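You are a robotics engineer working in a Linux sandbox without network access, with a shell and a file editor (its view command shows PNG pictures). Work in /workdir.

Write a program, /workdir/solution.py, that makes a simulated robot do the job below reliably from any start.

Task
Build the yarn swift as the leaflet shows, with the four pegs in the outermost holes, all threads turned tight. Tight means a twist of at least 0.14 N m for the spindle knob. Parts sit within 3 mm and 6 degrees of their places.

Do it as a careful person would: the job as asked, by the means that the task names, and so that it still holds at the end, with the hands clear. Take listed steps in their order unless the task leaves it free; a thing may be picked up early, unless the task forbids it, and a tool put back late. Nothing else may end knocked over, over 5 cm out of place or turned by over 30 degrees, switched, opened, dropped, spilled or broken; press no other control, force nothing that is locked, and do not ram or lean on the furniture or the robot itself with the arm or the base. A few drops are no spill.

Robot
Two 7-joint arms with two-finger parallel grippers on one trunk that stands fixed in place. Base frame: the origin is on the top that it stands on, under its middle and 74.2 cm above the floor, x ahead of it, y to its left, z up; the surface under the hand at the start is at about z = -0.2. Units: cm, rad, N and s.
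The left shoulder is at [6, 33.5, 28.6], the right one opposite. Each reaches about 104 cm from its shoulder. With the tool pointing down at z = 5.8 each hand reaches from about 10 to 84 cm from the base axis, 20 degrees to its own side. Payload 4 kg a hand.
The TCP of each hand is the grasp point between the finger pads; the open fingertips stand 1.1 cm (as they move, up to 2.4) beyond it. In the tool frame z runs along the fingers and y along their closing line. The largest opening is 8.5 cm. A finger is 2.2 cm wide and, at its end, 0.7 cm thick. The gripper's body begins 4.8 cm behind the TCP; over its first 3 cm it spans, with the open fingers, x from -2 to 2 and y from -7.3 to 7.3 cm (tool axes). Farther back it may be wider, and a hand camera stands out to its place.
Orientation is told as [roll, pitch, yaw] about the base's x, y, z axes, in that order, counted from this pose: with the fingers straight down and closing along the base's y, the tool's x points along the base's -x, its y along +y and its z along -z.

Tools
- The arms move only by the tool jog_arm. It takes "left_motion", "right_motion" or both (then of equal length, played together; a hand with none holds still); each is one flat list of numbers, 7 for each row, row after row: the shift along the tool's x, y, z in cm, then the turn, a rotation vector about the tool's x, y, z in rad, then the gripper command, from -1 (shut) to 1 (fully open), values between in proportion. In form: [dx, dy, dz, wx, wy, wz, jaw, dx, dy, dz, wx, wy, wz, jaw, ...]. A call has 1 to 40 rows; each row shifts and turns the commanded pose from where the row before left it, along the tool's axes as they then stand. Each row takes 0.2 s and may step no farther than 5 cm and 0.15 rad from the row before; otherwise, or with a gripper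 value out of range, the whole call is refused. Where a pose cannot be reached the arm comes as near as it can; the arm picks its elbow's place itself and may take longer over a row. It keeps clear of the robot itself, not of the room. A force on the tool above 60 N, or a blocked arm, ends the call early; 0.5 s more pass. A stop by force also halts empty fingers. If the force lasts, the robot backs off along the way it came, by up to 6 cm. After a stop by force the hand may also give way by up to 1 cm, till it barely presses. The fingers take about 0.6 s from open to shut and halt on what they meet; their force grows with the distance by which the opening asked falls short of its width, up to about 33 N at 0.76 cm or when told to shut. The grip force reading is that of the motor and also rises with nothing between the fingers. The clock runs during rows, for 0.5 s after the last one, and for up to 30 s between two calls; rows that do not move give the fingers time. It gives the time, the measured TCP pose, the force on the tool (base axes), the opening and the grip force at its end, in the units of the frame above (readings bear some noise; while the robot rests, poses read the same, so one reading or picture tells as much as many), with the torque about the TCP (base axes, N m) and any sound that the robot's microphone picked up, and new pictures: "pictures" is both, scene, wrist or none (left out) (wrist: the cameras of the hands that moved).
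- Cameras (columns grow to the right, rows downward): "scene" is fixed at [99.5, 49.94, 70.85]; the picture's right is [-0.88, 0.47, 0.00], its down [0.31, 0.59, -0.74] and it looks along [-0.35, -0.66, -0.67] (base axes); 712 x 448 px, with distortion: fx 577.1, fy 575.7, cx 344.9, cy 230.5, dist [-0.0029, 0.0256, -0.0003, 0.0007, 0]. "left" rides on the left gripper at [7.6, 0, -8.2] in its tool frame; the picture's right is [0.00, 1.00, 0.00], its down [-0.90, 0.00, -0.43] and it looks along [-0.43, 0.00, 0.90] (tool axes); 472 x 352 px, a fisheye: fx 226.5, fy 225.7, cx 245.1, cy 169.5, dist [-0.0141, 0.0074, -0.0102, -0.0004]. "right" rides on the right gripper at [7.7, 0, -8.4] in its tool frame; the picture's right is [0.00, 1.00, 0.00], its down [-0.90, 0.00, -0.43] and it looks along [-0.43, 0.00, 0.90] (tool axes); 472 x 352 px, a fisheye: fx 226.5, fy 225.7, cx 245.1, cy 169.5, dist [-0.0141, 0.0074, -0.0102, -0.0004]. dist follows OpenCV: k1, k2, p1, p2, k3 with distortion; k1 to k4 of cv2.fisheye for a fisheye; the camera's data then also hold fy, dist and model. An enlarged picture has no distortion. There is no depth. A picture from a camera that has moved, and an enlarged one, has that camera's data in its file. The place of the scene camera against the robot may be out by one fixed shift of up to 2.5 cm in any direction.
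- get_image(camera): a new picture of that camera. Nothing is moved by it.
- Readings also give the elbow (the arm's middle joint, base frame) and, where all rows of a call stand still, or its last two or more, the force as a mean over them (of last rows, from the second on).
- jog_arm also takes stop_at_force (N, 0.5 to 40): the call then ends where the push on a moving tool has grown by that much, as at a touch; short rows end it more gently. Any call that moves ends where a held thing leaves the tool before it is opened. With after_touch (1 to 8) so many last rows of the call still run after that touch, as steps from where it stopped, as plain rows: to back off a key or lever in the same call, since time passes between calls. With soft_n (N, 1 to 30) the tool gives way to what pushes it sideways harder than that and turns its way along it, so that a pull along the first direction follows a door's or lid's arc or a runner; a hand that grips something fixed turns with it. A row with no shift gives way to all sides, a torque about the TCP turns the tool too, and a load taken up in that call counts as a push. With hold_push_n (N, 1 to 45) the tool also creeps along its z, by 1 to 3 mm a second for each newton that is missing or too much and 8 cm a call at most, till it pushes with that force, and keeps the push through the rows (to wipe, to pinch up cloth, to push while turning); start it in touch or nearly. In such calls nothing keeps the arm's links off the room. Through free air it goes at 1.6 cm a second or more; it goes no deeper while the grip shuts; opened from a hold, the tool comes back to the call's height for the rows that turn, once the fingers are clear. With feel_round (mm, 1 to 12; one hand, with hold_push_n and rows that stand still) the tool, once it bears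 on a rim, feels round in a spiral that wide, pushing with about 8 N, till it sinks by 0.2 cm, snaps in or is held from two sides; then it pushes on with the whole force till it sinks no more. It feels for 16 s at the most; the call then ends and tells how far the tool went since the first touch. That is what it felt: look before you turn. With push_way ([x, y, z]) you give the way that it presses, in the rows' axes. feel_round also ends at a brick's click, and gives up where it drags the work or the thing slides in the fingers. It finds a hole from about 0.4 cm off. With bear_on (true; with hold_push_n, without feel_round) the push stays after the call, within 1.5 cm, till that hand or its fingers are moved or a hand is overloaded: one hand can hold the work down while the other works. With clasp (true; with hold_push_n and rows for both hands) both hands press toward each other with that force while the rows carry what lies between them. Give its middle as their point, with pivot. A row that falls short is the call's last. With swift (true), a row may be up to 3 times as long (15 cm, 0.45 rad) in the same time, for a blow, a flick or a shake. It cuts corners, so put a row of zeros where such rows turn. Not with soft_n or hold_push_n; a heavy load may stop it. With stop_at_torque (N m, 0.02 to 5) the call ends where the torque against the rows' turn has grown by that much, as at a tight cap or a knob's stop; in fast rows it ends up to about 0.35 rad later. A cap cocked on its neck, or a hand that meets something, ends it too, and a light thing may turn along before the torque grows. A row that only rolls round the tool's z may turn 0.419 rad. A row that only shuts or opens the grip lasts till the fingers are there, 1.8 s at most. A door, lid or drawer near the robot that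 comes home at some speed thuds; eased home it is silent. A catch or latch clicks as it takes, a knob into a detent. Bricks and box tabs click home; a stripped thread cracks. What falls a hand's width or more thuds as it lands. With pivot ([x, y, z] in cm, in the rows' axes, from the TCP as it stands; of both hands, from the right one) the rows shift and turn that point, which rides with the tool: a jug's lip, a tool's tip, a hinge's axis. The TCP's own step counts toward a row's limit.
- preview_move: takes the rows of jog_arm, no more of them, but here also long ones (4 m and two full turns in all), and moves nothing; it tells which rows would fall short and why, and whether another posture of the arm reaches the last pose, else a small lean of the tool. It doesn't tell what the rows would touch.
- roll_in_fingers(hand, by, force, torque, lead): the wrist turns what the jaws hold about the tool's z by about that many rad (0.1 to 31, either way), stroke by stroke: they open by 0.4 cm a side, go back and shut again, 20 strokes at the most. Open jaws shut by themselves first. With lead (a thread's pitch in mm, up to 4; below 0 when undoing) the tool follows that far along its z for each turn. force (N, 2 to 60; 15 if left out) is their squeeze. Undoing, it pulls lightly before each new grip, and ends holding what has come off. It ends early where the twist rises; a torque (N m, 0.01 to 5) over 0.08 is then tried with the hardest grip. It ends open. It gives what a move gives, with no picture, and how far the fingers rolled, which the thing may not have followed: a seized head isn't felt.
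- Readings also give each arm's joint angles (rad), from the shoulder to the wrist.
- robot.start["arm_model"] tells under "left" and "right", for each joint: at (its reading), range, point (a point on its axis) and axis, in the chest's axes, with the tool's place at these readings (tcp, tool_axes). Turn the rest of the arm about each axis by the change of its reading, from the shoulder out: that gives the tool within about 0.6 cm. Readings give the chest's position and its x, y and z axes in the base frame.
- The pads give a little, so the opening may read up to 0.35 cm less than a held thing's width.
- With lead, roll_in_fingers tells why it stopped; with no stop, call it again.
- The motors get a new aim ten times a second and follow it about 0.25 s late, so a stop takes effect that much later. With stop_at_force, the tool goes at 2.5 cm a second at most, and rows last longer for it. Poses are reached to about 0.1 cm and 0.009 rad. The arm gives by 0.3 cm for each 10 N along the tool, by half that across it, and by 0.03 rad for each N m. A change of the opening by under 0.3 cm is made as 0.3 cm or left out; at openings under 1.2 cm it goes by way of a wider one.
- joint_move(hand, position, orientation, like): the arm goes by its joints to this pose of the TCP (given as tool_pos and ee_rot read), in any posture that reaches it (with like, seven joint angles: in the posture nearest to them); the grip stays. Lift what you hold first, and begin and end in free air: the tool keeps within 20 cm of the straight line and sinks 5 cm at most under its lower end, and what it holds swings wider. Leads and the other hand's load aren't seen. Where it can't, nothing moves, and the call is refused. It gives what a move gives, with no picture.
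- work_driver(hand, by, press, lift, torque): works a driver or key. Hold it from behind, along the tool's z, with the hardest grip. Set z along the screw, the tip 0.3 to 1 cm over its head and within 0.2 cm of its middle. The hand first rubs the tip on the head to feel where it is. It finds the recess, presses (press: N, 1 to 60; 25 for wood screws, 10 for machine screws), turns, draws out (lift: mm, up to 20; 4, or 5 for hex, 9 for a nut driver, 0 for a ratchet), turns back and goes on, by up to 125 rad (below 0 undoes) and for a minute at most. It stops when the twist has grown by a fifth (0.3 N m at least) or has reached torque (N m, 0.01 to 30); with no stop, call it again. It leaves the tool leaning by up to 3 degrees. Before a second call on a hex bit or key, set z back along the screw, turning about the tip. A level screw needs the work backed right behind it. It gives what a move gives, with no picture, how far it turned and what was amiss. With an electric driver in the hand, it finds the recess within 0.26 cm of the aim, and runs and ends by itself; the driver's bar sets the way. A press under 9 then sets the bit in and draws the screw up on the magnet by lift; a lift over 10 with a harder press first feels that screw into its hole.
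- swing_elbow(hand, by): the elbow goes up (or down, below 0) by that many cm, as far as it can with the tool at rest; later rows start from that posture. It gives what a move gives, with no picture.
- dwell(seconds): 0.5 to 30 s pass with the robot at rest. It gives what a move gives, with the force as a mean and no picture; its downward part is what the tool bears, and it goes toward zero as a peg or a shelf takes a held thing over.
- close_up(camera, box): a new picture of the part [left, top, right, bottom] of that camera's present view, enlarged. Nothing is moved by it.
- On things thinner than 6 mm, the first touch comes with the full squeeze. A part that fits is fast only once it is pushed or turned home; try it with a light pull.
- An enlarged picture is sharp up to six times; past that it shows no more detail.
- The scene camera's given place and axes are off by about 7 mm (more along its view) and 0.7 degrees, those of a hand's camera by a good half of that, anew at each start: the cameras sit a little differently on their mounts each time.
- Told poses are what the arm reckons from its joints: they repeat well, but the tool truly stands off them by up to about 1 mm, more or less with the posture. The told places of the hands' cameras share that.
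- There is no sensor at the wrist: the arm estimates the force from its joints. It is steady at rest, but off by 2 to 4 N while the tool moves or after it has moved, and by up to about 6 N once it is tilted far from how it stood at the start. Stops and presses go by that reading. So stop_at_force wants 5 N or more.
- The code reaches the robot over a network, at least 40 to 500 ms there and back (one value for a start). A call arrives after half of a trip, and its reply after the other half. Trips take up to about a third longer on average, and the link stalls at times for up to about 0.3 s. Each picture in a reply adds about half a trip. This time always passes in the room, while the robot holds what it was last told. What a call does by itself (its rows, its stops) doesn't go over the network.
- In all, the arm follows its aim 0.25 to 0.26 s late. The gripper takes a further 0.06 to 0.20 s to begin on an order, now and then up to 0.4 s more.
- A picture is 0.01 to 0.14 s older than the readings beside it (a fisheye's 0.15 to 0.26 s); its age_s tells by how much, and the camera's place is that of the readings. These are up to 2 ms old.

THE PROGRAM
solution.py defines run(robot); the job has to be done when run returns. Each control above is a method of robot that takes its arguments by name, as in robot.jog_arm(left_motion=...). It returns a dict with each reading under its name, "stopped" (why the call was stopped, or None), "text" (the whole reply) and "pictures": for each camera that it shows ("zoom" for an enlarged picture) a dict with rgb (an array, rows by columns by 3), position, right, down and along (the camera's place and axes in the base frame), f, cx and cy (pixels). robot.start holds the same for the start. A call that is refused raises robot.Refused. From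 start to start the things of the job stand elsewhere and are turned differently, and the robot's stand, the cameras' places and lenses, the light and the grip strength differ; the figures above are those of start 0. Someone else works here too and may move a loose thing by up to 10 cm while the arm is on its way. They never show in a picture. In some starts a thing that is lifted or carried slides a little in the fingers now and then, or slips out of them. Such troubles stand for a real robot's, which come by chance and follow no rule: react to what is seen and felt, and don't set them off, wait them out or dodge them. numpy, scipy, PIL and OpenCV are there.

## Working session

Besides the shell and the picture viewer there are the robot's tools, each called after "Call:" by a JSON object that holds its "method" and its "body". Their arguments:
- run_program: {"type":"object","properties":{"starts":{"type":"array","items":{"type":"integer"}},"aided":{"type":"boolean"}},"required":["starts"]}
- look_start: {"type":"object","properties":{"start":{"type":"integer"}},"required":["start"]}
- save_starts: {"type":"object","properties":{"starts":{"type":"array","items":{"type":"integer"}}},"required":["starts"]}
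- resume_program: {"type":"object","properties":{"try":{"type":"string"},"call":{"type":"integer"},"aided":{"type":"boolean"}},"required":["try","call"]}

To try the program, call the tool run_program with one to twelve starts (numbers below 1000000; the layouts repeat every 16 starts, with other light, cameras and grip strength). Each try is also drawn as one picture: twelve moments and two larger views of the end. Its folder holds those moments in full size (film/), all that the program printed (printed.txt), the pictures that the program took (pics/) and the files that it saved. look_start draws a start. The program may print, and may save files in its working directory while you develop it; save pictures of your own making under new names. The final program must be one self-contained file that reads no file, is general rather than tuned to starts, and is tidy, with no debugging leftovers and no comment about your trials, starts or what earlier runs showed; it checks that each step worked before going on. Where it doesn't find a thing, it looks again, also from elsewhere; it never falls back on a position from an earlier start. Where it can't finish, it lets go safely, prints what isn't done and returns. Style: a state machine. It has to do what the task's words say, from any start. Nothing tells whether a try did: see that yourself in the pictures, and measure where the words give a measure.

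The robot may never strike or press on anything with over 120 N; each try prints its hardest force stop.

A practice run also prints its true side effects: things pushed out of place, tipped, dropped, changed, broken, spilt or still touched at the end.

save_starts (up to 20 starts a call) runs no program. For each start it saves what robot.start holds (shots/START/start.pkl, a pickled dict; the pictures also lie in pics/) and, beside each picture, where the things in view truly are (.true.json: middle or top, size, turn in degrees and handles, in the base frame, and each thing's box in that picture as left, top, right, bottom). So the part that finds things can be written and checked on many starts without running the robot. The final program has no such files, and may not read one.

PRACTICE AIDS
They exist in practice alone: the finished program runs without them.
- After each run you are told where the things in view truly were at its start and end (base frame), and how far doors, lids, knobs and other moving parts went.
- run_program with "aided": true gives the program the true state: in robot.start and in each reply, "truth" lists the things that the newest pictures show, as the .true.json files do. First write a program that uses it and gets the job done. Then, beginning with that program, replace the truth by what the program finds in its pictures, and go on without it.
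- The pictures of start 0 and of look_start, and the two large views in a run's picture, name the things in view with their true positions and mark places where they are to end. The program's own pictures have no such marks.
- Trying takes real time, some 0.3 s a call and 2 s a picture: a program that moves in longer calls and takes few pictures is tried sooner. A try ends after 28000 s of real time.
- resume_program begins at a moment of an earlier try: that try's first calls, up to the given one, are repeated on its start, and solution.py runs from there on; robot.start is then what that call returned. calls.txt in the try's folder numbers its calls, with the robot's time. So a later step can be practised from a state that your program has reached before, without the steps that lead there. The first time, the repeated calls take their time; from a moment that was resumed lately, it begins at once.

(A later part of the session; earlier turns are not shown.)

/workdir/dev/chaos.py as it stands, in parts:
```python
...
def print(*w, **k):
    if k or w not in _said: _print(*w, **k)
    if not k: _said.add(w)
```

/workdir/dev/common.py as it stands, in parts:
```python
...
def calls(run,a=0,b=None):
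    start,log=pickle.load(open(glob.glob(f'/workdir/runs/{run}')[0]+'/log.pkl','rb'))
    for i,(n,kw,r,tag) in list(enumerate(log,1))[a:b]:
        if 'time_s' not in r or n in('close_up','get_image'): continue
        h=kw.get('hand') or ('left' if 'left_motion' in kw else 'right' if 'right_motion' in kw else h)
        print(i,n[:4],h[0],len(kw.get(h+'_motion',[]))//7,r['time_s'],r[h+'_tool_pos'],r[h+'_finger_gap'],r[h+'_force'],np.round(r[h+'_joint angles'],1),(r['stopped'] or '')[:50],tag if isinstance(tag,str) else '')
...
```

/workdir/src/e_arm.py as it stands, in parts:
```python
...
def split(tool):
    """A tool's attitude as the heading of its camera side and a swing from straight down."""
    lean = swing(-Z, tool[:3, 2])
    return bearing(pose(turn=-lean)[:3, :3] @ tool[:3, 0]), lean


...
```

Call:
{"method": "run_program", "body": {"starts": [523,528,529,530,535,536,537,540,541,544,545,546]}}

```text
start 523: the program ran to its end; ended at 1014 s after 476 calls; force stops 0; side effects: wj amp knob on the floor; picture: runs/062_start523/film.png
truly, at the start (base frame, cm): cross foot middle [69.0, -27.5, 1.1], turned 95.0 degrees; spacer bush middle [63.3, -25.4, 1.5], turned 112.0 degrees; dark swift arm middle [50.7, -5.9, 1.1], turned -84.0 degrees; pale swift arm middle [46.4, -24.3, 1.1], turned 95.0 degrees; nylon collar middle [72.8, -15.0, 0.7], turned 158.0 degrees; yarn peg middle [62.8, 32.7, 6.0], turned 95.0 degrees; yarn peg middle [56.1, 32.1, 6.0], turned 95.0 degrees; yarn peg middle [49.4, 31.4, 6.0], turned 95.0 degrees; yarn peg middle [42.7, 30.8, 6.0], turned 95.0 degrees; spindle knob middle [61.3, -15.5, 1.2], turned 126.0 degrees; yarn swift leaflet middle [25.9, -23.8, 12.3], turned 103.0 degrees; swift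 base middle [54.8, 10.4, 4.6], turned 95.0 degrees; yarn swift project board middle [56.1, -4.0, 0.7], turned 95.0 degrees; duster middle [33.3, 50.0, 0.7], its own corners [[39.3, 48.5, 0.4], [37.9, 56.6, -0.7], [25.9, 42.7, -0.7], [31.8, 36.1, -0.5]], 32% lying open
truly, at the end (base frame, cm): cross foot middle [55.0, 10.5, 1.1], turned 5.0 degrees; spacer bush middle [55.0, 10.5, 3.5], turned 178.0 degrees; dark swift arm middle [55.0, 10.5, 5.8], turned -39.0 degrees; pale swift arm middle [55.0, 10.5, 5.8], turned 51.0 degrees; nylon collar middle [55.0, 10.5, 7.2], turned -178.0 degrees; yarn peg middle [66.0, 23.9, 10.6], turned 111.0 degrees; yarn peg middle [41.6, 21.4, 10.6], turned 81.0 degrees; yarn peg middle [68.5, -0.5, 10.6], turned 21.0 degrees; yarn peg middle [44.1, -3.0, 10.6], turned 21.0 degrees; spindle knob middle [55.0, 10.5, 8.9], turned 105.0 degrees; purple band t-shirt middle [43.3, -65.0, 3.6], its own corners (two of the hem, then the upper outer ends) [[56.3, -63.8, -0.3], [42.8, -67.5, -0.6], [52.4, -51.8, -0.7], [51.8, -70.6, -0.7]], the middle of its top edge [30.3, -63.3, -0.3], 13% lying open; duster middle [33.3, 50.0, 0.7], its own corners [[39.3, 48.5, 0.4], [37.9, 56.6, -0.7], [25.9, 42.7, -0.7], [31.8, 36.1, -0.5]], 32% lying open; yarn swift leaflet middle [25.9, -23.8, 12.3], turned 103.0 degrees
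The swift is built.

start 528: the program ran to its end; ended at 1336 s after 537 calls; force stops 0; side effects: none; picture: runs/062_start528/film.png
truly, at the start (base frame, cm): cross foot middle [76.2, -40.5, 1.6], turned 97.0 degrees; spacer bush middle [70.6, -10.2, 2.1], turned -25.0 degrees; dark swift arm middle [51.5, -20.7, 1.7], turned 90.0 degrees; pale swift arm middle [44.9, -25.6, 1.7], turned 94.0 degrees; nylon collar middle [68.0, -24.9, 1.2], turned -100.0 degrees; yarn peg middle [65.9, 24.7, 6.6], turned 93.0 degrees; yarn peg middle [59.1, 24.3, 6.6], turned 93.0 degrees; yarn peg middle [52.2, 23.9, 6.6], turned 93.0 degrees; yarn peg middle [45.4, 23.5, 6.6], turned 93.0 degrees; spindle knob middle [60.9, -38.3, 1.8], turned -6.0 degrees; swift base middle [56.9, 2.5, 5.2], turned 93.0 degrees; yarn swift leaflet middle [24.7, -30.4, 12.9], turned 85.0 degrees; yarn swift project board middle [57.8, -12.2, 1.2], turned 93.0 degrees; duster middle [36.9, 42.6, 1.3], its own corners [[42.8, 40.9, 1.0], [41.7, 49.1, -0.2], [29.2, 35.6, -0.2], [34.9, 28.7, 0.0]], 32% lying open
truly, at the end (base frame, cm): cross foot middle [57.3, 2.9, 1.7], turned -178.0 degrees; spacer bush middle [57.3, 2.9, 4.1], turned -17.0 degrees; dark swift arm middle [57.3, 2.9, 6.4], turned -44.0 degrees; pale swift arm middle [57.3, 2.9, 6.4], turned 46.0 degrees; nylon collar middle [57.3, 3.0, 7.9], turned -131.0 degrees; yarn peg middle [44.5, 15.1, 11.3], turned 31.0 degrees; yarn peg middle [69.5, 15.6, 11.3], turned 121.0 degrees; yarn peg middle [45.1, -9.7, 11.3], turned 16.0 degrees; yarn peg middle [70.0, -9.2, 11.3], turned 32.0 degrees; spindle knob middle [57.3, 2.9, 9.6], turned -14.0 degrees; duster middle [36.9, 42.6, 1.3], its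 own corners [[42.8, 40.9, 1.0], [41.7, 49.1, -0.2], [29.2, 35.6, -0.2], [34.9, 28.7, 0.0]], 32% lying open; purple band t-shirt middle [42.9, -72.7, 4.1], its own corners (two of the hem, then the upper outer ends) [[55.9, -71.9, 0.2], [42.2, -75.2, -0.1], [52.4, -59.8, -0.1], [51.1, -78.6, -0.1]], the middle of its top edge [29.9, -70.6, 0.3], 13% lying open; yarn swift leaflet middle [24.7, -30.4, 12.9], turned 85.0 degrees
collar: it is no longer where it was
The swift is built.

start 529: the program ran to its end; ended at 1102 s after 517 calls; force stops 0; side effects: none; picture: runs/062_start529/film.png
truly, at the start (base frame, cm): cross foot middle [69.9, -28.3, 1.2], turned 78.0 degrees; spacer bush middle [56.2, -13.5, 1.5], turned -63.0 degrees; dark swift arm middle [50.8, -20.2, 1.2], turned 86.0 degrees; pale swift arm middle [43.7, -19.7, 1.2], turned 86.0 degrees; nylon collar middle [56.9, -6.3, 0.7], turned -49.0 degrees; yarn peg middle [68.7, 32.6, 5.9], turned 86.0 degrees; yarn peg middle [62.1, 33.0, 5.9], turned 86.0 degrees; yarn peg middle [55.5, 33.5, 5.9], turned 86.0 degrees; yarn peg middle [49.0, 34.0, 5.9], turned 86.0 degrees; spindle knob middle [72.1, -11.0, 1.0], turned 67.0 degrees; yarn swift leaflet middle [23.3, -4.4, 12.8], turned 90.0 degrees; swift base middle [57.4, 12.4, 4.5], turned 86.0 degrees; yarn swift project board middle [56.4, -1.7, 0.7], turned 86.0 degrees
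truly, at the end (base frame, cm): cross foot middle [57.4, 12.4, 1.2], turned -1.0 degrees; dark swift arm middle [57.5, 12.4, 5.7], turned 132.0 degrees; pale swift arm middle [57.4, 12.4, 5.7], turned 42.0 degrees; nylon collar middle [57.4, 12.4, 7.1], turned -33.0 degrees; yarn peg middle [70.0, 23.8, 10.4], turned 87.0 degrees; yarn peg middle [46.1, 25.0, 10.4], turned 12.0 degrees; yarn peg middle [68.8, -0.2, 10.4], turned 12.0 degrees; yarn peg middle [44.9, 1.1, 10.4], turned 72.0 degrees; spindle knob middle [57.4, 12.4, 8.8], turned 70.0 degrees; duster middle [42.7, 55.3, 0.8], its own corners [[48.3, 52.9, 0.5], [48.3, 61.1, -0.7], [34.2, 49.4, -0.7], [38.9, 41.8, -0.5]], 32% lying open; purple band t-shirt middle [33.7, -59.8, 3.6], its own corners (two of the hem, then the upper outer ends) [[46.7, -60.7, -0.3], [32.7, -62.2, -0.6], [44.8, -48.3, -0.6], [41.1, -66.7, -0.6]], the middle of its top edge [21.1, -56.0, -0.2], 13% lying open
The swift is built.

start 530: the program ran to its end; ended at 1366 s after 595 calls; force stops 0; side effects: none; picture: runs/062_start530/film.png
truly, at the start (base frame, cm): cross foot middle [67.6, -18.8, 1.1], turned 92.0 degrees; spacer bush middle [53.0, -23.0, 1.4], turned 92.0 degrees; dark swift arm middle [53.4, 5.9, 1.1], turned 85.0 degrees; pale swift arm middle [46.0, -12.6, 1.1], turned 85.0 degrees; nylon collar middle [64.6, 7.2, 0.6], turned 50.0 degrees; yarn peg middle [71.4, 39.5, 5.8], turned 85.0 degrees; yarn peg middle [64.8, 40.0, 5.8], turned 85.0 degrees; yarn peg middle [58.3, 40.5, 5.8], turned 85.0 degrees; yarn peg middle [51.7, 41.1, 5.8], turned 85.0 degrees; spindle knob middle [59.2, -13.2, 1.2], turned -66.0 degrees; yarn swift leaflet middle [22.7, -3.9, 12.0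], turned 77.0 degrees; swift base middle [59.9, 19.4, 4.4], turned 85.0 degrees; yarn swift project board middle [58.8, 5.3, 0.6], turned 85.0 degrees
truly, at the end (base frame, cm): cross foot middle [60.0, 19.4, 1.1], turned -3.0 degrees; spacer bush middle [60.0, 19.4, 3.3], turned 143.0 degrees; dark swift arm middle [60.0, 19.4, 5.6], turned 130.0 degrees; pale swift arm middle [60.1, 19.5, 5.6], turned -141.0 degrees; nylon collar middle [60.0, 19.4, 7.0], turned 36.0 degrees; yarn peg middle [49.2, 32.6, 10.3], turned 39.0 degrees; yarn peg middle [73.2, 30.3, 10.3], turned 55.0 degrees; yarn peg middle [46.9, 8.7, 10.3], turned -20.0 degrees; yarn peg middle [70.8, 6.3, 10.3], turned 99.0 degrees; spindle knob middle [60.0, 19.4, 8.7], turned 165.0 degrees; purple band t-shirt middle [35.5, -52.6, 3.5], its own corners (two of the hem, then the upper outer ends) [[48.6, -53.7, -0.4], [34.6, -55.0, -0.7], [46.8, -41.2, -0.7], [42.9, -59.6, -0.7]], the middle of its top edge [23.0, -48.7, -0.3], 13% lying open; duster middle [45.6, 62.4, 0.7], its own corners [[51.2, 59.9, 0.4], [51.3, 68.1, -0.8], [37.1, 56.5, -0.8], [41.7, 48.9, -0.6]], 32% lying open
The swift is built.

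start 535: the program ran to its end; ended at 1232 s after 561 calls; force stops 0; side effects: none; picture: runs/062_start535/film.png
truly, at the start (base frame, cm): cross foot middle [75.1, -31.2, 1.4], turned -94.0 degrees; spacer bush middle [63.4, -13.3, 2.0], turned 15.0 degrees; dark swift arm middle [54.2, -26.5, 1.6], turned 95.0 degrees; pale swift arm middle [48.4, -32.0, 1.6], turned 91.0 degrees; nylon collar middle [65.9, -29.3, 1.1], turned 144.0 degrees; yarn peg middle [63.7, 27.9, 6.2], turned 95.0 degrees; yarn peg middle [57.2, 27.3, 6.2], turned 95.0 degrees; yarn peg middle [50.7, 26.8, 6.2], turned 95.0 degrees; yarn peg middle [44.1, 26.2, 6.2], turned 95.0 degrees; spindle knob middle [62.3, -8.2, 1.7], turned 2.0 degrees; yarn swift leaflet middle [26.5, -22.2, 13.4], turned 93.0 degrees; yarn swift project board middle [56.8, -7.5, 1.1], turned 95.0 degrees; swift base middle [55.7, 6.4, 4.9], turned 95.0 degrees
truly, at the end (base frame, cm): cross foot middle [56.1, 6.9, 1.6], turned 96.0 degrees; spacer bush middle [56.1, 6.9, 3.8], turned -104.0 degrees; dark swift arm middle [56.1, 6.9, 6.1], turned -127.0 degrees; pale swift arm middle [56.1, 6.9, 6.0], turned -37.0 degrees; nylon collar middle [56.1, 6.9, 7.4], turned 82.0 degrees; yarn peg middle [66.2, 20.3, 10.7], turned 68.0 degrees; yarn peg middle [42.6, 17.0, 10.7], turned 67.0 degrees; yarn peg middle [69.4, -3.2, 10.7], turned 23.0 degrees; yarn peg middle [46.0, -6.5, 10.7], turned -7.0 degrees; spindle knob middle [56.1, 6.9, 9.1], turned 173.0 degrees; duster middle [34.5, 46.7, 1.2], its own corners [[40.5, 45.2, 0.9], [39.2, 53.3, -0.2], [27.1, 39.5, -0.2], [32.9, 32.8, 0.0]], 32% lying open; purple band t-shirt middle [43.4, -68.4, 4.1], its own corners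 (two of the hem, then the upper outer ends) [[56.5, -67.3, 0.2], [42.9, -70.9, -0.1], [52.6, -55.3, -0.2], [51.9, -74.1, -0.2]], the middle of its top edge [30.4, -66.6, 0.2], 13% lying open; yarn swift leaflet middle [26.6, -22.2, 13.4], turned 93.0 degrees
The swift is built.

start 536: the program ran to its end; ended at 1158 s after 577 calls; force stops 0; side effects: none; picture: runs/062_start536/film.png
truly, at the start (base frame, cm): cross foot middle [76.6, -3.9, 0.6], turned -89.0 degrees; spacer bush middle [64.7, -0.4, 1.4], turned -126.0 degrees; dark swift arm middle [54.3, -22.2, 1.0], turned 91.0 degrees; pale swift arm middle [47.0, -10.8, 1.0], turned -94.0 degrees; nylon collar middle [62.7, -31.5, 0.5], turned 172.0 degrees; yarn peg middle [69.9, 36.3, 5.7], turned 90.0 degrees; yarn peg middle [63.3, 36.3, 5.7], turned 90.0 degrees; yarn peg middle [56.8, 36.3, 5.7], turned 90.0 degrees; yarn peg middle [50.3, 36.3, 5.7], turned 90.0 degrees; spindle knob middle [68.1, -11.0, 1.1], turned 73.0 degrees; yarn swift leaflet middle [27.4, -16.8, 12.7], turned 99.0 degrees; swift base middle [60.1, 15.7, 4.4], turned 90.0 degrees; yarn swift project board middle [60.1, 1.7, 0.5], turned 90.0 degrees; duster middle [42.5, 57.6, 0.6], its own corners [[48.2, 55.6, 0.4], [47.7, 63.7, -0.8], [34.4, 51.1, -0.8], [39.6, 43.9, -0.6]], 32% lying open
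truly, at the end (base frame, cm): cross foot middle [60.3, 15.7, 1.0], turned 178.0 degrees; dark swift arm middle [60.3, 15.7, 5.5], turned 132.0 degrees; pale swift arm middle [60.3, 15.7, 5.5], turned 43.0 degrees; nylon collar middle [60.3, 15.8, 6.9], turned -132.0 degrees; yarn peg middle [48.9, 28.1, 10.1], turned 42.0 degrees; yarn peg middle [72.6, 27.1, 10.1], turned 58.0 degrees; yarn peg middle [47.9, 4.4, 10.1], turned -19.0 degrees; yarn peg middle [71.5, 3.4, 10.1], turned 118.0 degrees; spindle knob middle [60.3, 15.7, 8.5], turned 127.0 degrees; purple band t-shirt middle [41.5, -57.8, 3.5], its own corners (two of the hem, then the upper outer ends) [[54.6, -57.9, -0.4], [40.7, -60.3, -0.7], [51.8, -45.6, -0.8], [49.4, -64.3, -0.8]], the middle of its top edge [28.7, -54.9, -0.4], 13% lying open; duster middle [42.5, 57.6, 0.6], its own corners [[48.2, 55.6, 0.4], [47.7, 63.7, -0.8], [34.4, 51.1, -0.8], [39.6, 43.9, -0.6]], 32% lying open
The swift is built.

start 537: the program ran to its end; ended at 1025 s after 511 calls; force stops 0; side effects: none; picture: runs/062_start537/film.png
truly, at the start (base frame, cm): cross foot middle [80.2, -20.7, 1.8], turned -56.0 degrees; spacer bush middle [65.9, -17.2, 2.2], turned 13.0 degrees; dark swift arm middle [60.0, -23.3, 1.8], turned 135.0 degrees; pale swift arm middle [54.9, -28.5, 1.8], turned 135.0 degrees; nylon collar middle [55.9, 1.1, 1.3], turned -45.0 degrees; yarn peg middle [30.7, 26.6, 6.7], turned 135.0 degrees; yarn peg middle [25.9, 21.7, 6.7], turned 135.0 degrees; yarn peg middle [21.1, 16.8, 6.7], turned 135.0 degrees; yarn peg middle [16.2, 12.0, 6.7], turned 135.0 degrees; spindle knob middle [52.0, -7.6, 1.9], turned 18.0 degrees; yarn swift leaflet middle [36.3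, -39.8, 12.5], turned 130.0 degrees; swift base middle [38.9, 4.0, 5.3], turned 135.0 degrees; yarn swift project board middle [49.3, -6.4, 1.3], turned 135.0 degrees
truly, at the end (base frame, cm): cross foot middle [38.9, 3.9, 1.8], turned -137.0 degrees; spacer bush middle [38.9, 3.9, 4.1], turned -36.0 degrees; dark swift arm middle [39.0, 3.9, 6.5], turned 178.0 degrees; pale swift arm middle [39.0, 3.9, 6.5], turned -92.0 degrees; nylon collar middle [39.0, 3.9, 7.9], turned -31.0 degrees; yarn peg middle [21.4, 4.5, 11.4], turned 163.0 degrees; yarn peg middle [39.6, 21.5, 11.3], turned 103.0 degrees; yarn peg middle [38.4, -13.7, 11.4], turned 103.0 degrees; yarn peg middle [56.6, 3.3, 11.4], turned 133.0 degrees; spindle knob middle [38.9, 3.9, 9.7], turned -110.0 degrees; yarn swift leaflet middle [36.3, -39.8, 12.5], turned 130.0 degrees
The swift is built.

start 540: the program ran to its end; ended at 1082 s after 537 calls; force stops 0; side effects: none; picture: runs/062_start540/film.png
truly, at the start (base frame, cm): cross foot middle [72.8, -4.4, 1.0], turned 91.0 degrees; spacer bush middle [70.8, 11.8, 1.8], turned 38.0 degrees; dark swift arm middle [65.3, 2.8, 1.4], turned 93.0 degrees; pale swift arm middle [45.0, -1.9, 1.4], turned 85.0 degrees; nylon collar middle [59.9, -8.4, 0.9], turned 32.0 degrees; yarn peg middle [65.4, 45.3, 6.1], turned 91.0 degrees; yarn peg middle [58.8, 45.2, 6.1], turned 91.0 degrees; yarn peg middle [52.2, 45.1, 6.1], turned 91.0 degrees; yarn peg middle [45.7, 45.0, 6.1], turned 91.0 degrees; spindle knob middle [53.0, -18.4, 1.5], turned -148.0 degrees; yarn swift leaflet middle [22.1, 0.6, 12.3], turned 73.0 degrees; yarn swift project board middle [56.0, 10.3, 0.9], turned 91.0 degrees; swift base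 middle [55.8, 24.3, 4.8], turned 91.0 degrees
truly, at the end (base frame, cm): cross foot middle [55.9, 24.2, 1.4], turned 0.0 degrees; dark swift arm middle [55.9, 24.3, 5.9], turned -44.0 degrees; pale swift arm middle [55.9, 24.3, 5.9], turned -134.0 degrees; nylon collar middle [55.9, 24.3, 7.3], turned 63.0 degrees; yarn peg middle [67.6, 36.3, 10.6], turned 91.0 degrees; yarn peg middle [43.8, 36.1, 10.6], turned 91.0 degrees; yarn peg middle [44.1, 12.2, 10.6], turned 136.0 degrees; yarn peg middle [67.9, 12.5, 10.6], turned 106.0 degrees; spindle knob middle [55.9, 24.2, 9.0], turned -110.0 degrees; purple band t-shirt middle [38.2, -49.5, 3.9], its own corners (two of the hem, then the upper outer ends) [[51.3, -49.4, 0.0], [37.5, -52.0, -0.3], [48.3, -37.1, -0.4], [46.2, -55.8, -0.4]], the middle of its top edge [25.3, -46.8, 0.0], 13% lying open; duster middle [37.6, 66.0, 1.0], its own corners [[43.4, 64.0, 0.8], [42.7, 72.1, -0.4], [29.6, 59.3, -0.4], [35.0, 52.2, -0.2]], 32% lying open; swift base middle [55.9, 24.2, 4.8], turned 89.0 degrees
The swift is built.

start 541: the program ran to its end; ended at 1125 s after 561 calls; force stops 0; side effects: none; picture: runs/062_start541/film.png
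truly, at the start (base frame, cm): cross foot middle [66.9, -27.3, 1.4], turned 81.0 degrees; spacer bush middle [75.4, -10.2, 1.0], turned -83.0 degrees; dark swift arm middle [52.6, -16.5, 1.4], turned 88.0 degrees; pale swift arm middle [45.6, -16.2, 1.4], turned 88.0 degrees; nylon collar middle [62.1, 0.4, 0.9], turned 119.0 degrees; yarn peg middle [68.5, 36.2, 6.1], turned 88.0 degrees; yarn peg middle [62.0, 36.5, 6.1], turned 88.0 degrees; yarn peg middle [55.5, 36.7, 6.1], turned 88.0 degrees; yarn peg middle [49.0, 36.9, 6.1], turned 88.0 degrees; spindle knob middle [59.9, -15.4, 1.5], turned -94.0 degrees; yarn swift project board middle [57.5, 2.0, 0.9], turned 88.0 degrees; swift base middle [58.0, 15.9, 4.7], turned 88.0 degrees; yarn swift leaflet middle [22.1, -4.1, 13.1], turned 101.0 degrees
truly, at the end (base frame, cm): cross foot middle [58.1, 15.8, 1.4], turned 2.0 degrees; dark swift arm middle [58.1, 15.8, 5.9], turned 134.0 degrees; pale swift arm middle [58.1, 15.8, 5.9], turned -136.0 degrees; nylon collar middle [58.1, 15.8, 7.2], turned 139.0 degrees; yarn peg middle [70.1, 27.3, 10.5], turned 89.0 degrees; yarn peg middle [46.4, 27.8, 10.5], turned 149.0 degrees; yarn peg middle [69.7, 3.7, 10.5], turned 14.0 degrees; yarn peg middle [46.0, 4.2, 10.5], turned 74.0 degrees; spindle knob middle [58.1, 15.8, 8.9], turned -35.0 degrees; purple band t-shirt middle [36.8, -56.8, 3.9], its own corners (two of the hem, then the upper outer ends) [[49.9, -57.4, 0.0], [35.9, -59.3, -0.3], [47.5, -45.0, -0.4], [44.5, -63.5, -0.4]], the middle of its top edge [24.1, -53.5, 0.0], 13% lying open; duster middle [41.9, 58.5, 1.0], its own corners [[47.6, 56.3, 0.8], [47.3, 64.4, -0.4], [33.6, 52.3, -0.4], [38.6, 44.9, -0.2]], 32% lying open
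cross foot: it is no longer where it was
The swift is built.

start 544: the program ran to its end; ended at 1122 s after 571 calls; force stops 0; side effects: none; picture: runs/062_start544/film.png
truly, at the start (base frame, cm): cross foot middle [76.2, -40.5, 1.6], turned 97.0 degrees; spacer bush middle [70.6, -10.2, 2.1], turned -25.0 degrees; dark swift arm middle [51.5, -20.7, 1.7], turned 90.0 degrees; pale swift arm middle [44.9, -25.6, 1.7], turned 94.0 degrees; nylon collar middle [68.0, -24.9, 1.2], turned -100.0 degrees; yarn peg middle [65.9, 24.7, 6.6], turned 93.0 degrees; yarn peg middle [59.1, 24.3, 6.6], turned 93.0 degrees; yarn peg middle [52.2, 23.9, 6.6], turned 93.0 degrees; yarn peg middle [45.4, 23.5, 6.6], turned 93.0 degrees; spindle knob middle [60.9, -38.3, 1.8], turned -6.0 degrees; yarn swift leaflet middle [24.7, -30.4, 12.9], turned 85.0 degrees; swift base middle [56.9, 2.5, 5.2], turned 93.0 degrees; yarn swift project board middle [57.8, -12.2, 1.2], turned 93.0 degrees; duster middle [36.9, 42.6, 1.3], its own corners [[42.8, 40.9, 1.0], [41.7, 49.1, -0.2], [29.2, 35.6, -0.2], [34.9, 28.7, 0.0]], 32% lying open
truly, at the end (base frame, cm): cross foot middle [57.3, 2.7, 1.7], turned -179.0 degrees; spacer bush middle [57.3, 2.8, 4.1], turned -32.0 degrees; dark swift arm middle [57.4, 2.8, 6.4], turned -46.0 degrees; pale swift arm middle [57.4, 2.7, 6.4], turned 44.0 degrees; nylon collar middle [57.3, 2.7, 7.9], turned -75.0 degrees; yarn peg middle [45.1, 15.3, 11.3], turned 30.0 degrees; yarn peg middle [70.0, 15.0, 11.3], turned 120.0 degrees; yarn peg middle [44.8, -9.5, 11.3], turned 14.0 degrees; yarn peg middle [69.6, -9.8, 11.3], turned 30.0 degrees; spindle knob middle [57.3, 2.7, 9.6], turned -15.0 degrees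; duster middle [36.9, 42.6, 1.3], its own corners [[42.8, 40.9, 1.0], [41.7, 49.1, -0.2], [29.2, 35.6, -0.2], [34.9, 28.7, 0.0]], 32% lying open; purple band t-shirt middle [42.9, -72.7, 4.1], its own corners (two of the hem, then the upper outer ends) [[55.9, -71.9, 0.2], [42.2, -75.2, -0.1], [52.4, -59.8, -0.1], [51.1, -78.6, -0.1]], the middle of its top edge [29.9, -70.6, 0.3], 13% lying open; yarn swift leaflet middle [24.7, -30.4, 12.9], turned 85.0 degrees
The swift is built.

start 545: the program ran to its end; ended at 1074 s after 532 calls; force stops 0; side effects: none; picture: runs/062_start545/film.png
truly, at the start (base frame, cm): cross foot middle [69.9, -28.3, 1.2], turned 78.0 degrees; spacer bush middle [56.2, -13.5, 1.5], turned -63.0 degrees; dark swift arm middle [50.8, -20.2, 1.2], turned 86.0 degrees; pale swift arm middle [43.7, -19.7, 1.2], turned 86.0 degrees; nylon collar middle [56.9, -6.3, 0.7], turned -49.0 degrees; yarn peg middle [68.7, 32.6, 5.9], turned 86.0 degrees; yarn peg middle [62.1, 33.0, 5.9], turned 86.0 degrees; yarn peg middle [55.5, 33.5, 5.9], turned 86.0 degrees; yarn peg middle [49.0, 34.0, 5.9], turned 86.0 degrees; spindle knob middle [72.1, -11.0, 1.0], turned 67.0 degrees; swift base middle [57.4, 12.4, 4.5], turned 86.0 degrees; yarn swift leaflet middle [23.3, -4.4, 12.8], turned 90.0 degrees; yarn swift project board middle [56.4, -1.7, 0.7], turned 86.0 degrees; duster middle [42.7, 55.3, 0.8], its own corners [[48.3, 52.9, 0.5], [48.3, 61.1, -0.7], [34.2, 49.4, -0.7], [38.9, 41.8, -0.5]], 32% lying open
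truly, at the end (base frame, cm): cross foot middle [58.4, 12.0, 1.2], turned -6.0 degrees; spacer bush middle [58.4, 12.0, 3.4], turned 49.0 degrees; dark swift arm middle [58.4, 12.0, 5.7], turned 128.0 degrees; pale swift arm middle [58.4, 12.1, 5.7], turned 38.0 degrees; nylon collar middle [58.4, 12.1, 7.1], turned -39.0 degrees; yarn peg middle [47.8, 25.3, 10.4], turned 113.0 degrees; yarn peg middle [71.7, 22.5, 10.4], turned 53.0 degrees; yarn peg middle [45.1, 1.5, 10.4], turned -21.0 degrees; yarn peg middle [68.9, -1.3, 10.4], turned 114.0 degrees; spindle knob middle [58.4, 12.0, 8.8], turned 66.0 degrees; duster middle [42.7, 55.3, 0.8], its own corners [[48.3, 52.9, 0.5], [48.3, 61.1, -0.7], [34.2, 49.4, -0.7], [38.9, 41.8, -0.5]], 32% lying open; purple band t-shirt middle [33.7, -59.8, 3.6], its own corners (two of the hem, then the upper outer ends) [[46.7, -60.7, -0.3], [32.7, -62.2, -0.6], [44.8, -48.3, -0.6], [41.1, -66.7, -0.6]], the middle of its top edge [21.1, -56.0, -0.2], 13% lying open
The swift is built.

start 546: the program ran to its end; ended at 1049 s after 526 calls; force stops 0; side effects: none; picture: runs/062_start546/film.png
truly, at the start (base frame, cm): cross foot middle [67.6, -18.8, 1.1], turned 92.0 degrees; spacer bush middle [53.0, -23.0, 1.4], turned 92.0 degrees; dark swift arm middle [53.4, 5.9, 1.1], turned 85.0 degrees; pale swift arm middle [46.0, -12.6, 1.1], turned 85.0 degrees; nylon collar middle [64.6, 7.2, 0.6], turned 50.0 degrees; yarn peg middle [71.4, 39.5, 5.8], turned 85.0 degrees; yarn peg middle [64.8, 40.0, 5.8], turned 85.0 degrees; yarn peg middle [58.3, 40.5, 5.8], turned 85.0 degrees; yarn peg middle [51.7, 41.1, 5.8], turned 85.0 degrees; spindle knob middle [59.2, -13.2, 1.2], turned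 -66.0 degrees; yarn swift leaflet middle [22.7, -3.9, 12.0], turned 77.0 degrees; yarn swift project board middle [58.8, 5.3, 0.6], turned 85.0 degrees; swift base middle [59.9, 19.4, 4.4], turned 85.0 degrees
truly, at the end (base frame, cm): cross foot middle [60.0, 19.2, 1.1], turned -4.0 degrees; spacer bush middle [59.9, 19.2, 3.3], turned 157.0 degrees; dark swift arm middle [59.9, 19.2, 5.6], turned -50.0 degrees; pale swift arm middle [59.9, 19.2, 5.6], turned -140.0 degrees; nylon collar middle [59.9, 19.2, 7.0], turned 48.0 degrees; yarn peg middle [49.1, 32.3, 10.3], turned 40.0 degrees; yarn peg middle [73.0, 30.0, 10.3], turned 54.0 degrees; yarn peg middle [46.8, 8.4, 10.3], turned -21.0 degrees; yarn peg middle [70.8, 6.1, 10.3], turned 100.0 degrees; spindle knob middle [60.0, 19.2, 8.7], turned 164.0 degrees; purple band t-shirt middle [35.5, -52.6, 3.5], its own corners (two of the hem, then the upper outer ends) [[48.6, -53.7, -0.4], [34.6, -55.0, -0.7], [46.8, -41.2, -0.7], [42.9, -59.6, -0.7]], the middle of its top edge [23.0, -48.7, -0.3], 13% lying open; duster middle [45.6, 62.4, 0.7], its own corners [[51.2, 59.9, 0.4], [51.3, 68.1, -0.8], [37.1, 56.5, -0.8], [41.7, 48.9, -0.6]], 32% lying open
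The swift is built.
```

View /workdir/runs/062_start535/film.png

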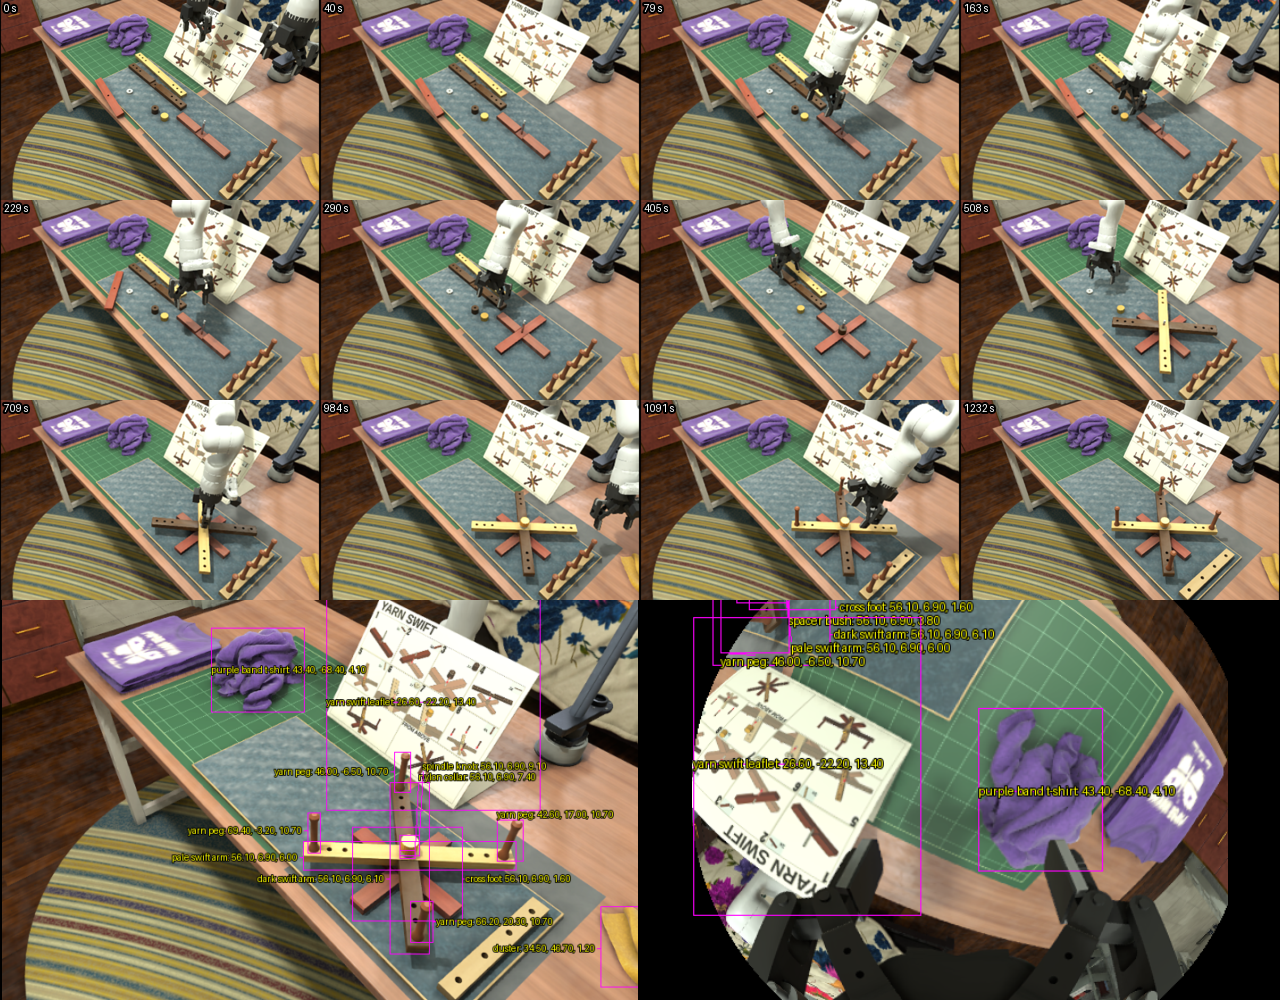

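```bash
cd /workdir && ls runs/062_start535 runs/062_start535/pics | head -20; python3 - <<'E'
for s in (535,545):
    L=[l.split() for l in open(f'/workdir/runs/062_start{s}/calls.txt') if l[0].isdigit()]
    d=[i for i,l in enumerate(L) if l[3]=='dwell']; e=d[-1]
    print(s,L[e][1],' '.join(f"{L[i][0]}:{L[i][3][:2]}{float(L[i][1])-float(L[i-1][1]):.1f}" for i in range(e-32,e+36)))
E
cat dev/x4.py dev/x5.py | head -60; cat src/d3_find.py | sed -n 1,70p
```

```text
runs/062_start535:
calls.txt
film
film.png
pics
printed.txt
solution.py

runs/062_start535/pics:
000_left.json
000_left.png
000_right.json
000_right.png
000_scene.json
000_scene.png
003_left.json
003_left.png
006_right.json
006_right.png
010_left.json
535 924.1 370:jo1.5 371:dw1.7 372:jo1.3 373:jo1.1 374:jo1.9 375:jo10.1 376:jo2.1 377:dw1.7 378:jo1.5 379:dw1.7 380:jo8.0 381:jo1.1 382:jo1.3 383:jo9.5 384:jo2.1 385:dw1.7 386:jo1.7 387:dw1.7 388:jo8.0 389:jo1.1 390:jo1.6 391:jo5.9 392:jo2.1 393:dw1.7 394:jo1.7 395:dw1.7 396:jo1.3 397:jo1.1 398:jo1.4 399:jo2.1 400:dw1.7 401:jo1.5 402:dw1.7 403:jo1.1 404:jo2.0 405:cl0.2 406:jo2.2 407:cl0.2 408:jo7.1 409:cl0.2 410:jo2.2 411:cl0.2 412:jo2.6 413:cl0.2 414:jo2.3 415:cl0.2 416:jo7.4 417:jo2.1 418:jo1.1 419:jo3.7 420:jo1.3 421:jo5.7 422:jo1.8 423:jo1.4 424:jo3.7 425:cl0.2 426:jo2.2 427:cl0.2 428:jo8.2 429:cl0.2 430:jo2.3 431:cl0.2 432:jo9.8 433:jo3.5 434:ge0.2 435:jo1.7 436:jo4.8 437:jo1.3
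545 789.1 341:jo1.4 342:dw1.6 343:jo7.7 344:jo1.0 345:jo1.5 346:jo2.5 347:jo1.9 348:dw1.6 349:jo1.6 350:dw1.6 351:jo1.2 352:jo1.0 353:jo1.6 354:jo2.8 355:jo2.0 356:dw1.6 357:jo1.4 358:dw1.5 359:jo1.2 360:jo1.0 361:jo1.2 362:jo2.4 363:jo2.0 364:dw1.5 365:jo1.4 366:dw1.6 367:jo1.2 368:jo1.0 369:jo1.1 370:jo2.0 371:dw1.6 372:jo1.4 373:dw1.6 374:jo1.0 375:jo1.8 376:cl0.1 377:jo2.0 378:cl0.1 379:jo6.7 380:cl0.0 381:jo2.1 382:cl0.0 383:jo2.5 384:cl0.0 385:jo2.1 386:cl0.0 387:jo9.2 388:jo5.2 389:jo1.0 390:jo3.4 391:jo1.7 392:jo4.7 393:jo1.2 394:jo1.3 395:jo2.3 396:cl0.1 397:jo2.0 398:cl0.1 399:jo10.2 400:jo2.8 401:cl0.1 402:jo2.0 403:cl0.1 404:jo4.9 405:ge0.1 406:jo1.6 407:jo4.6 408:jo1.2

def tip(j, name, angle):
    j.name = name; j.crew.locate(name); b = j.bench; body = b.parts[name]; shape = body.shape; relief = b.relief(name); opts = []
    for giver, taker in (j.crew.arms, j.crew.arms[::-1]):
        roll = -giver.sign * angle * X; w = grip_width(shape)
        grip = tool_pose(shape.middle + 5 * X + (fingertip(w) - .5) * Z, 0)
        second = turn_about(shape.middle, -roll) @ tool_pose(shape.middle - 5 * X, 0); w2 = grip_width(shape, second[:3, 1]); second = second @ pose((.5 - fingertip(w2)) * Z)
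        starts = [body.pose @ t for t in symmetries(name, shape)]
        ends = [shifted(s @ turn_about(shape.middle, roll), (.75 * (angle < 3) + .05) * Z) for s in starts]
        c1, k1, o1 = best_stance(giver, starts, grip, relief, w); c2, k2, o2 = best_stance(taker, ends, second, relief, w2)
        if c1 + c2 < np.inf: opts.append((c1 + c2, giver, taker, starts[k1], ends[k2], grip, second, pose((58, 0, 24), roll / 2), o1, o2))
    if not opts: print('cannot tip', name); return
    _, giver, taker, s, e, grip, second, held, o1, o2 = min(opts, key=lambda o: o[0])
    j.plan = Plan(0, giver, s @ grip, held @ grip, o1); j.reach(); j.grip(); j.crew.travel(giver, j.plan.put)
    back = pose(-8 * Z); taker.go(held @ second @ back); taker.go(held @ second, step=.5); taker.move(opening=0)
    giver.load, taker.load, j.crew.active = None, Body(shape, inverse(second)), taker
    giver.move(opening=WIDE_OPEN); giver.go(giver.aim @ back, giver.rest_pose())
    j.goal, j.plan.opening = e, o2; j.lay_down(); j.tries.clear()
    j.bench.parts[name] = body
    print('tipped', name, angle)
def run(robot):
    j = Job(robot); j.survey(); j.take_stock()
    k = int(robot.start['left_tool_pos'][0] * 100) % 2
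    for n, a in zip(('cross foot', 'dark arm', 'pale arm'), ((np.pi / 2, np.pi, np.pi / 2), (np.pi, np.pi / 2, np.pi))[k]):
        try: tip(j, n, a)
        except Setback as e:
            print('tip failed', n, e); j.recover()
    j.survey = j.choose; j.run()

MOST_TRIES = 6
def run(robot):
    j = Job(robot); check = j.check
    def stop():
        check(); print('fitted', j.name)
    j.check = stop; j.run()
# ---------------------------------------------------------------- finding things

def edge_field(views, points):
    """Edges that the views show on a level grid, as complex numbers at twice their angle."""
    field, total = 0, 1e-3
    for view in views:
        image, valid = view.from_above(points)
        smooth = blur(np.sqrt(image + 12), 0.7)
        slope = cv2.Sobel(smooth, -1, 1, 0) + 1j * cv2.Sobel(smooth, -1, 0, 1)
        doubled = -np.sum(slope ** 2, axis=-1)
        weight = cv2.erode(valid.astype(np.uint8), np.ones((5, 5))) * view.merit(points)
        field, total = field + weight * doubled / (np.abs(doubled) + 12), total + weight
    return field / total


def outline(body):
    """A body's edges as seen from straight above."""
    edges = body.edges(body.middle + (0.1, 0, 300))
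    edges = edges[::len(edges) // 500 + 1]
    return edges[body.distance(edges[:, None, :3] + np.outer((0.5, 0.9, 1.5), Z)).min(1) > 0.02]


def match_outlines(bodies, views, ground, count):
    """Shift bodies (one shape, variously turned) over a grid, to where their outlines suit the views best."""
    outlines, pace = [outline(body) for body in bodies], (ground[0, 1] - ground[0, 0])[:2]
    size = [fft.next_fast_len(n + int(norm(bodies[0].shape.half) / norm(pace))) for n in ground.shape[:2]]
    soften = np.exp(-20 * np.add.outer(fft.fftfreq(size[0]) ** 2, fft.fftfreq(size[1]) ** 2))
    field = edge_field(views, ground + np.median(outlines[0][:, 2]) * Z)
    spectrum = (fft.fft2(field, size) * soften).astype(np.complex64)
    marks = [(np.round(e[:, 1::-1] / norm(pace)).astype(int), (e[:, 3] + 1j * e[:, 4]) ** 2) for e in outlines]
    best, which = np.zeros(field.shape, np.float32), np.zeros(field.shape, int)
    for number, (cells, ways) in enumerate(marks):
        template = np.zeros(size, np.complex64)
        np.add.at(template, tuple(cells.T), ways / len(ways))
        score = fft.ifft2(spectrum * fft.fft2(template).conj()).real[:best.shape[0], :best.shape[1]]
        which[score > best] = number
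        best = np.maximum(best, score)
    peaks = np.argwhere((best == cv2.dilate(best, np.ones((9, 9)))) & (best > 0.3 * best.max()))
    field, matches = fft.ifft2(spectrum), []
    for peak in map(tuple, peaks):
        # Stripes match an outline along one direction only, so the weaker direction counts too.
        cells, ways = marks[which[peak]]
        seen = field[tuple(((cells + peak) % size).T)]
        weight = np.abs(ways) - (ways * np.exp(-1j * np.angle(seen.sum()))).real + 1e-6
        score = (best[peak] + np.average((seen * ways.conj()).real, weights=weight)) / 2
        matches.append((which[peak], pose(ground[peak], bearing(pace) * Z) @ bodies[which[peak]].pose, score))
    return sorted(matches, key=lambda match: -match[2])[:count]


def size_board(frame, scale, views, doubts, height_doubt):
    """Fit the board's pose and size, trusting the last result more each round."""
    for doubt in doubts:
        board = fit(Body(kit(scale)["board"], frame), views, (doubt, doubt, height_doubt),
                    (0, 0, doubt / 40), about=frame, growth=doubt / 40)
        frame, scale = board.pose, scale * board.growth
    return Body(kit(scale)["board"], frame, board.support), scale


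def find_board(views, height, height_doubt):
    """The board and the kit's scale."""
    scales, yaws = (0.9, 0.925, 0.95, 0.975, 1.0, 1.025), np.arange(0, np.pi, 0.025)
    bodies = [Body(shape, pose(turn=yaw * Z)) for shape in (kit(s)["board"] for s in scales) for yaw in yaws]
    matches, found = match_outlines(bodies, views, grid(pose((52, 0, height)), 55, 70, 0.5), 4), []
    for (number, frame, score), flip, slide in product(matches, (0, np.pi), (0, 3)):
        if score > 0.75 * matches[0][2]:
            board, scale = size_board(frame @ pose(turn=flip * Z) @ pose(slide * X), scales[number // len(yaws)],
                                      views, (1.0, 0.6, 0.3 + height_doubt, 0.3), height_doubt)
            found.append((score * board.support, board, scale))
    if not found:
        raise Setback("it is nowhere in sight")
```

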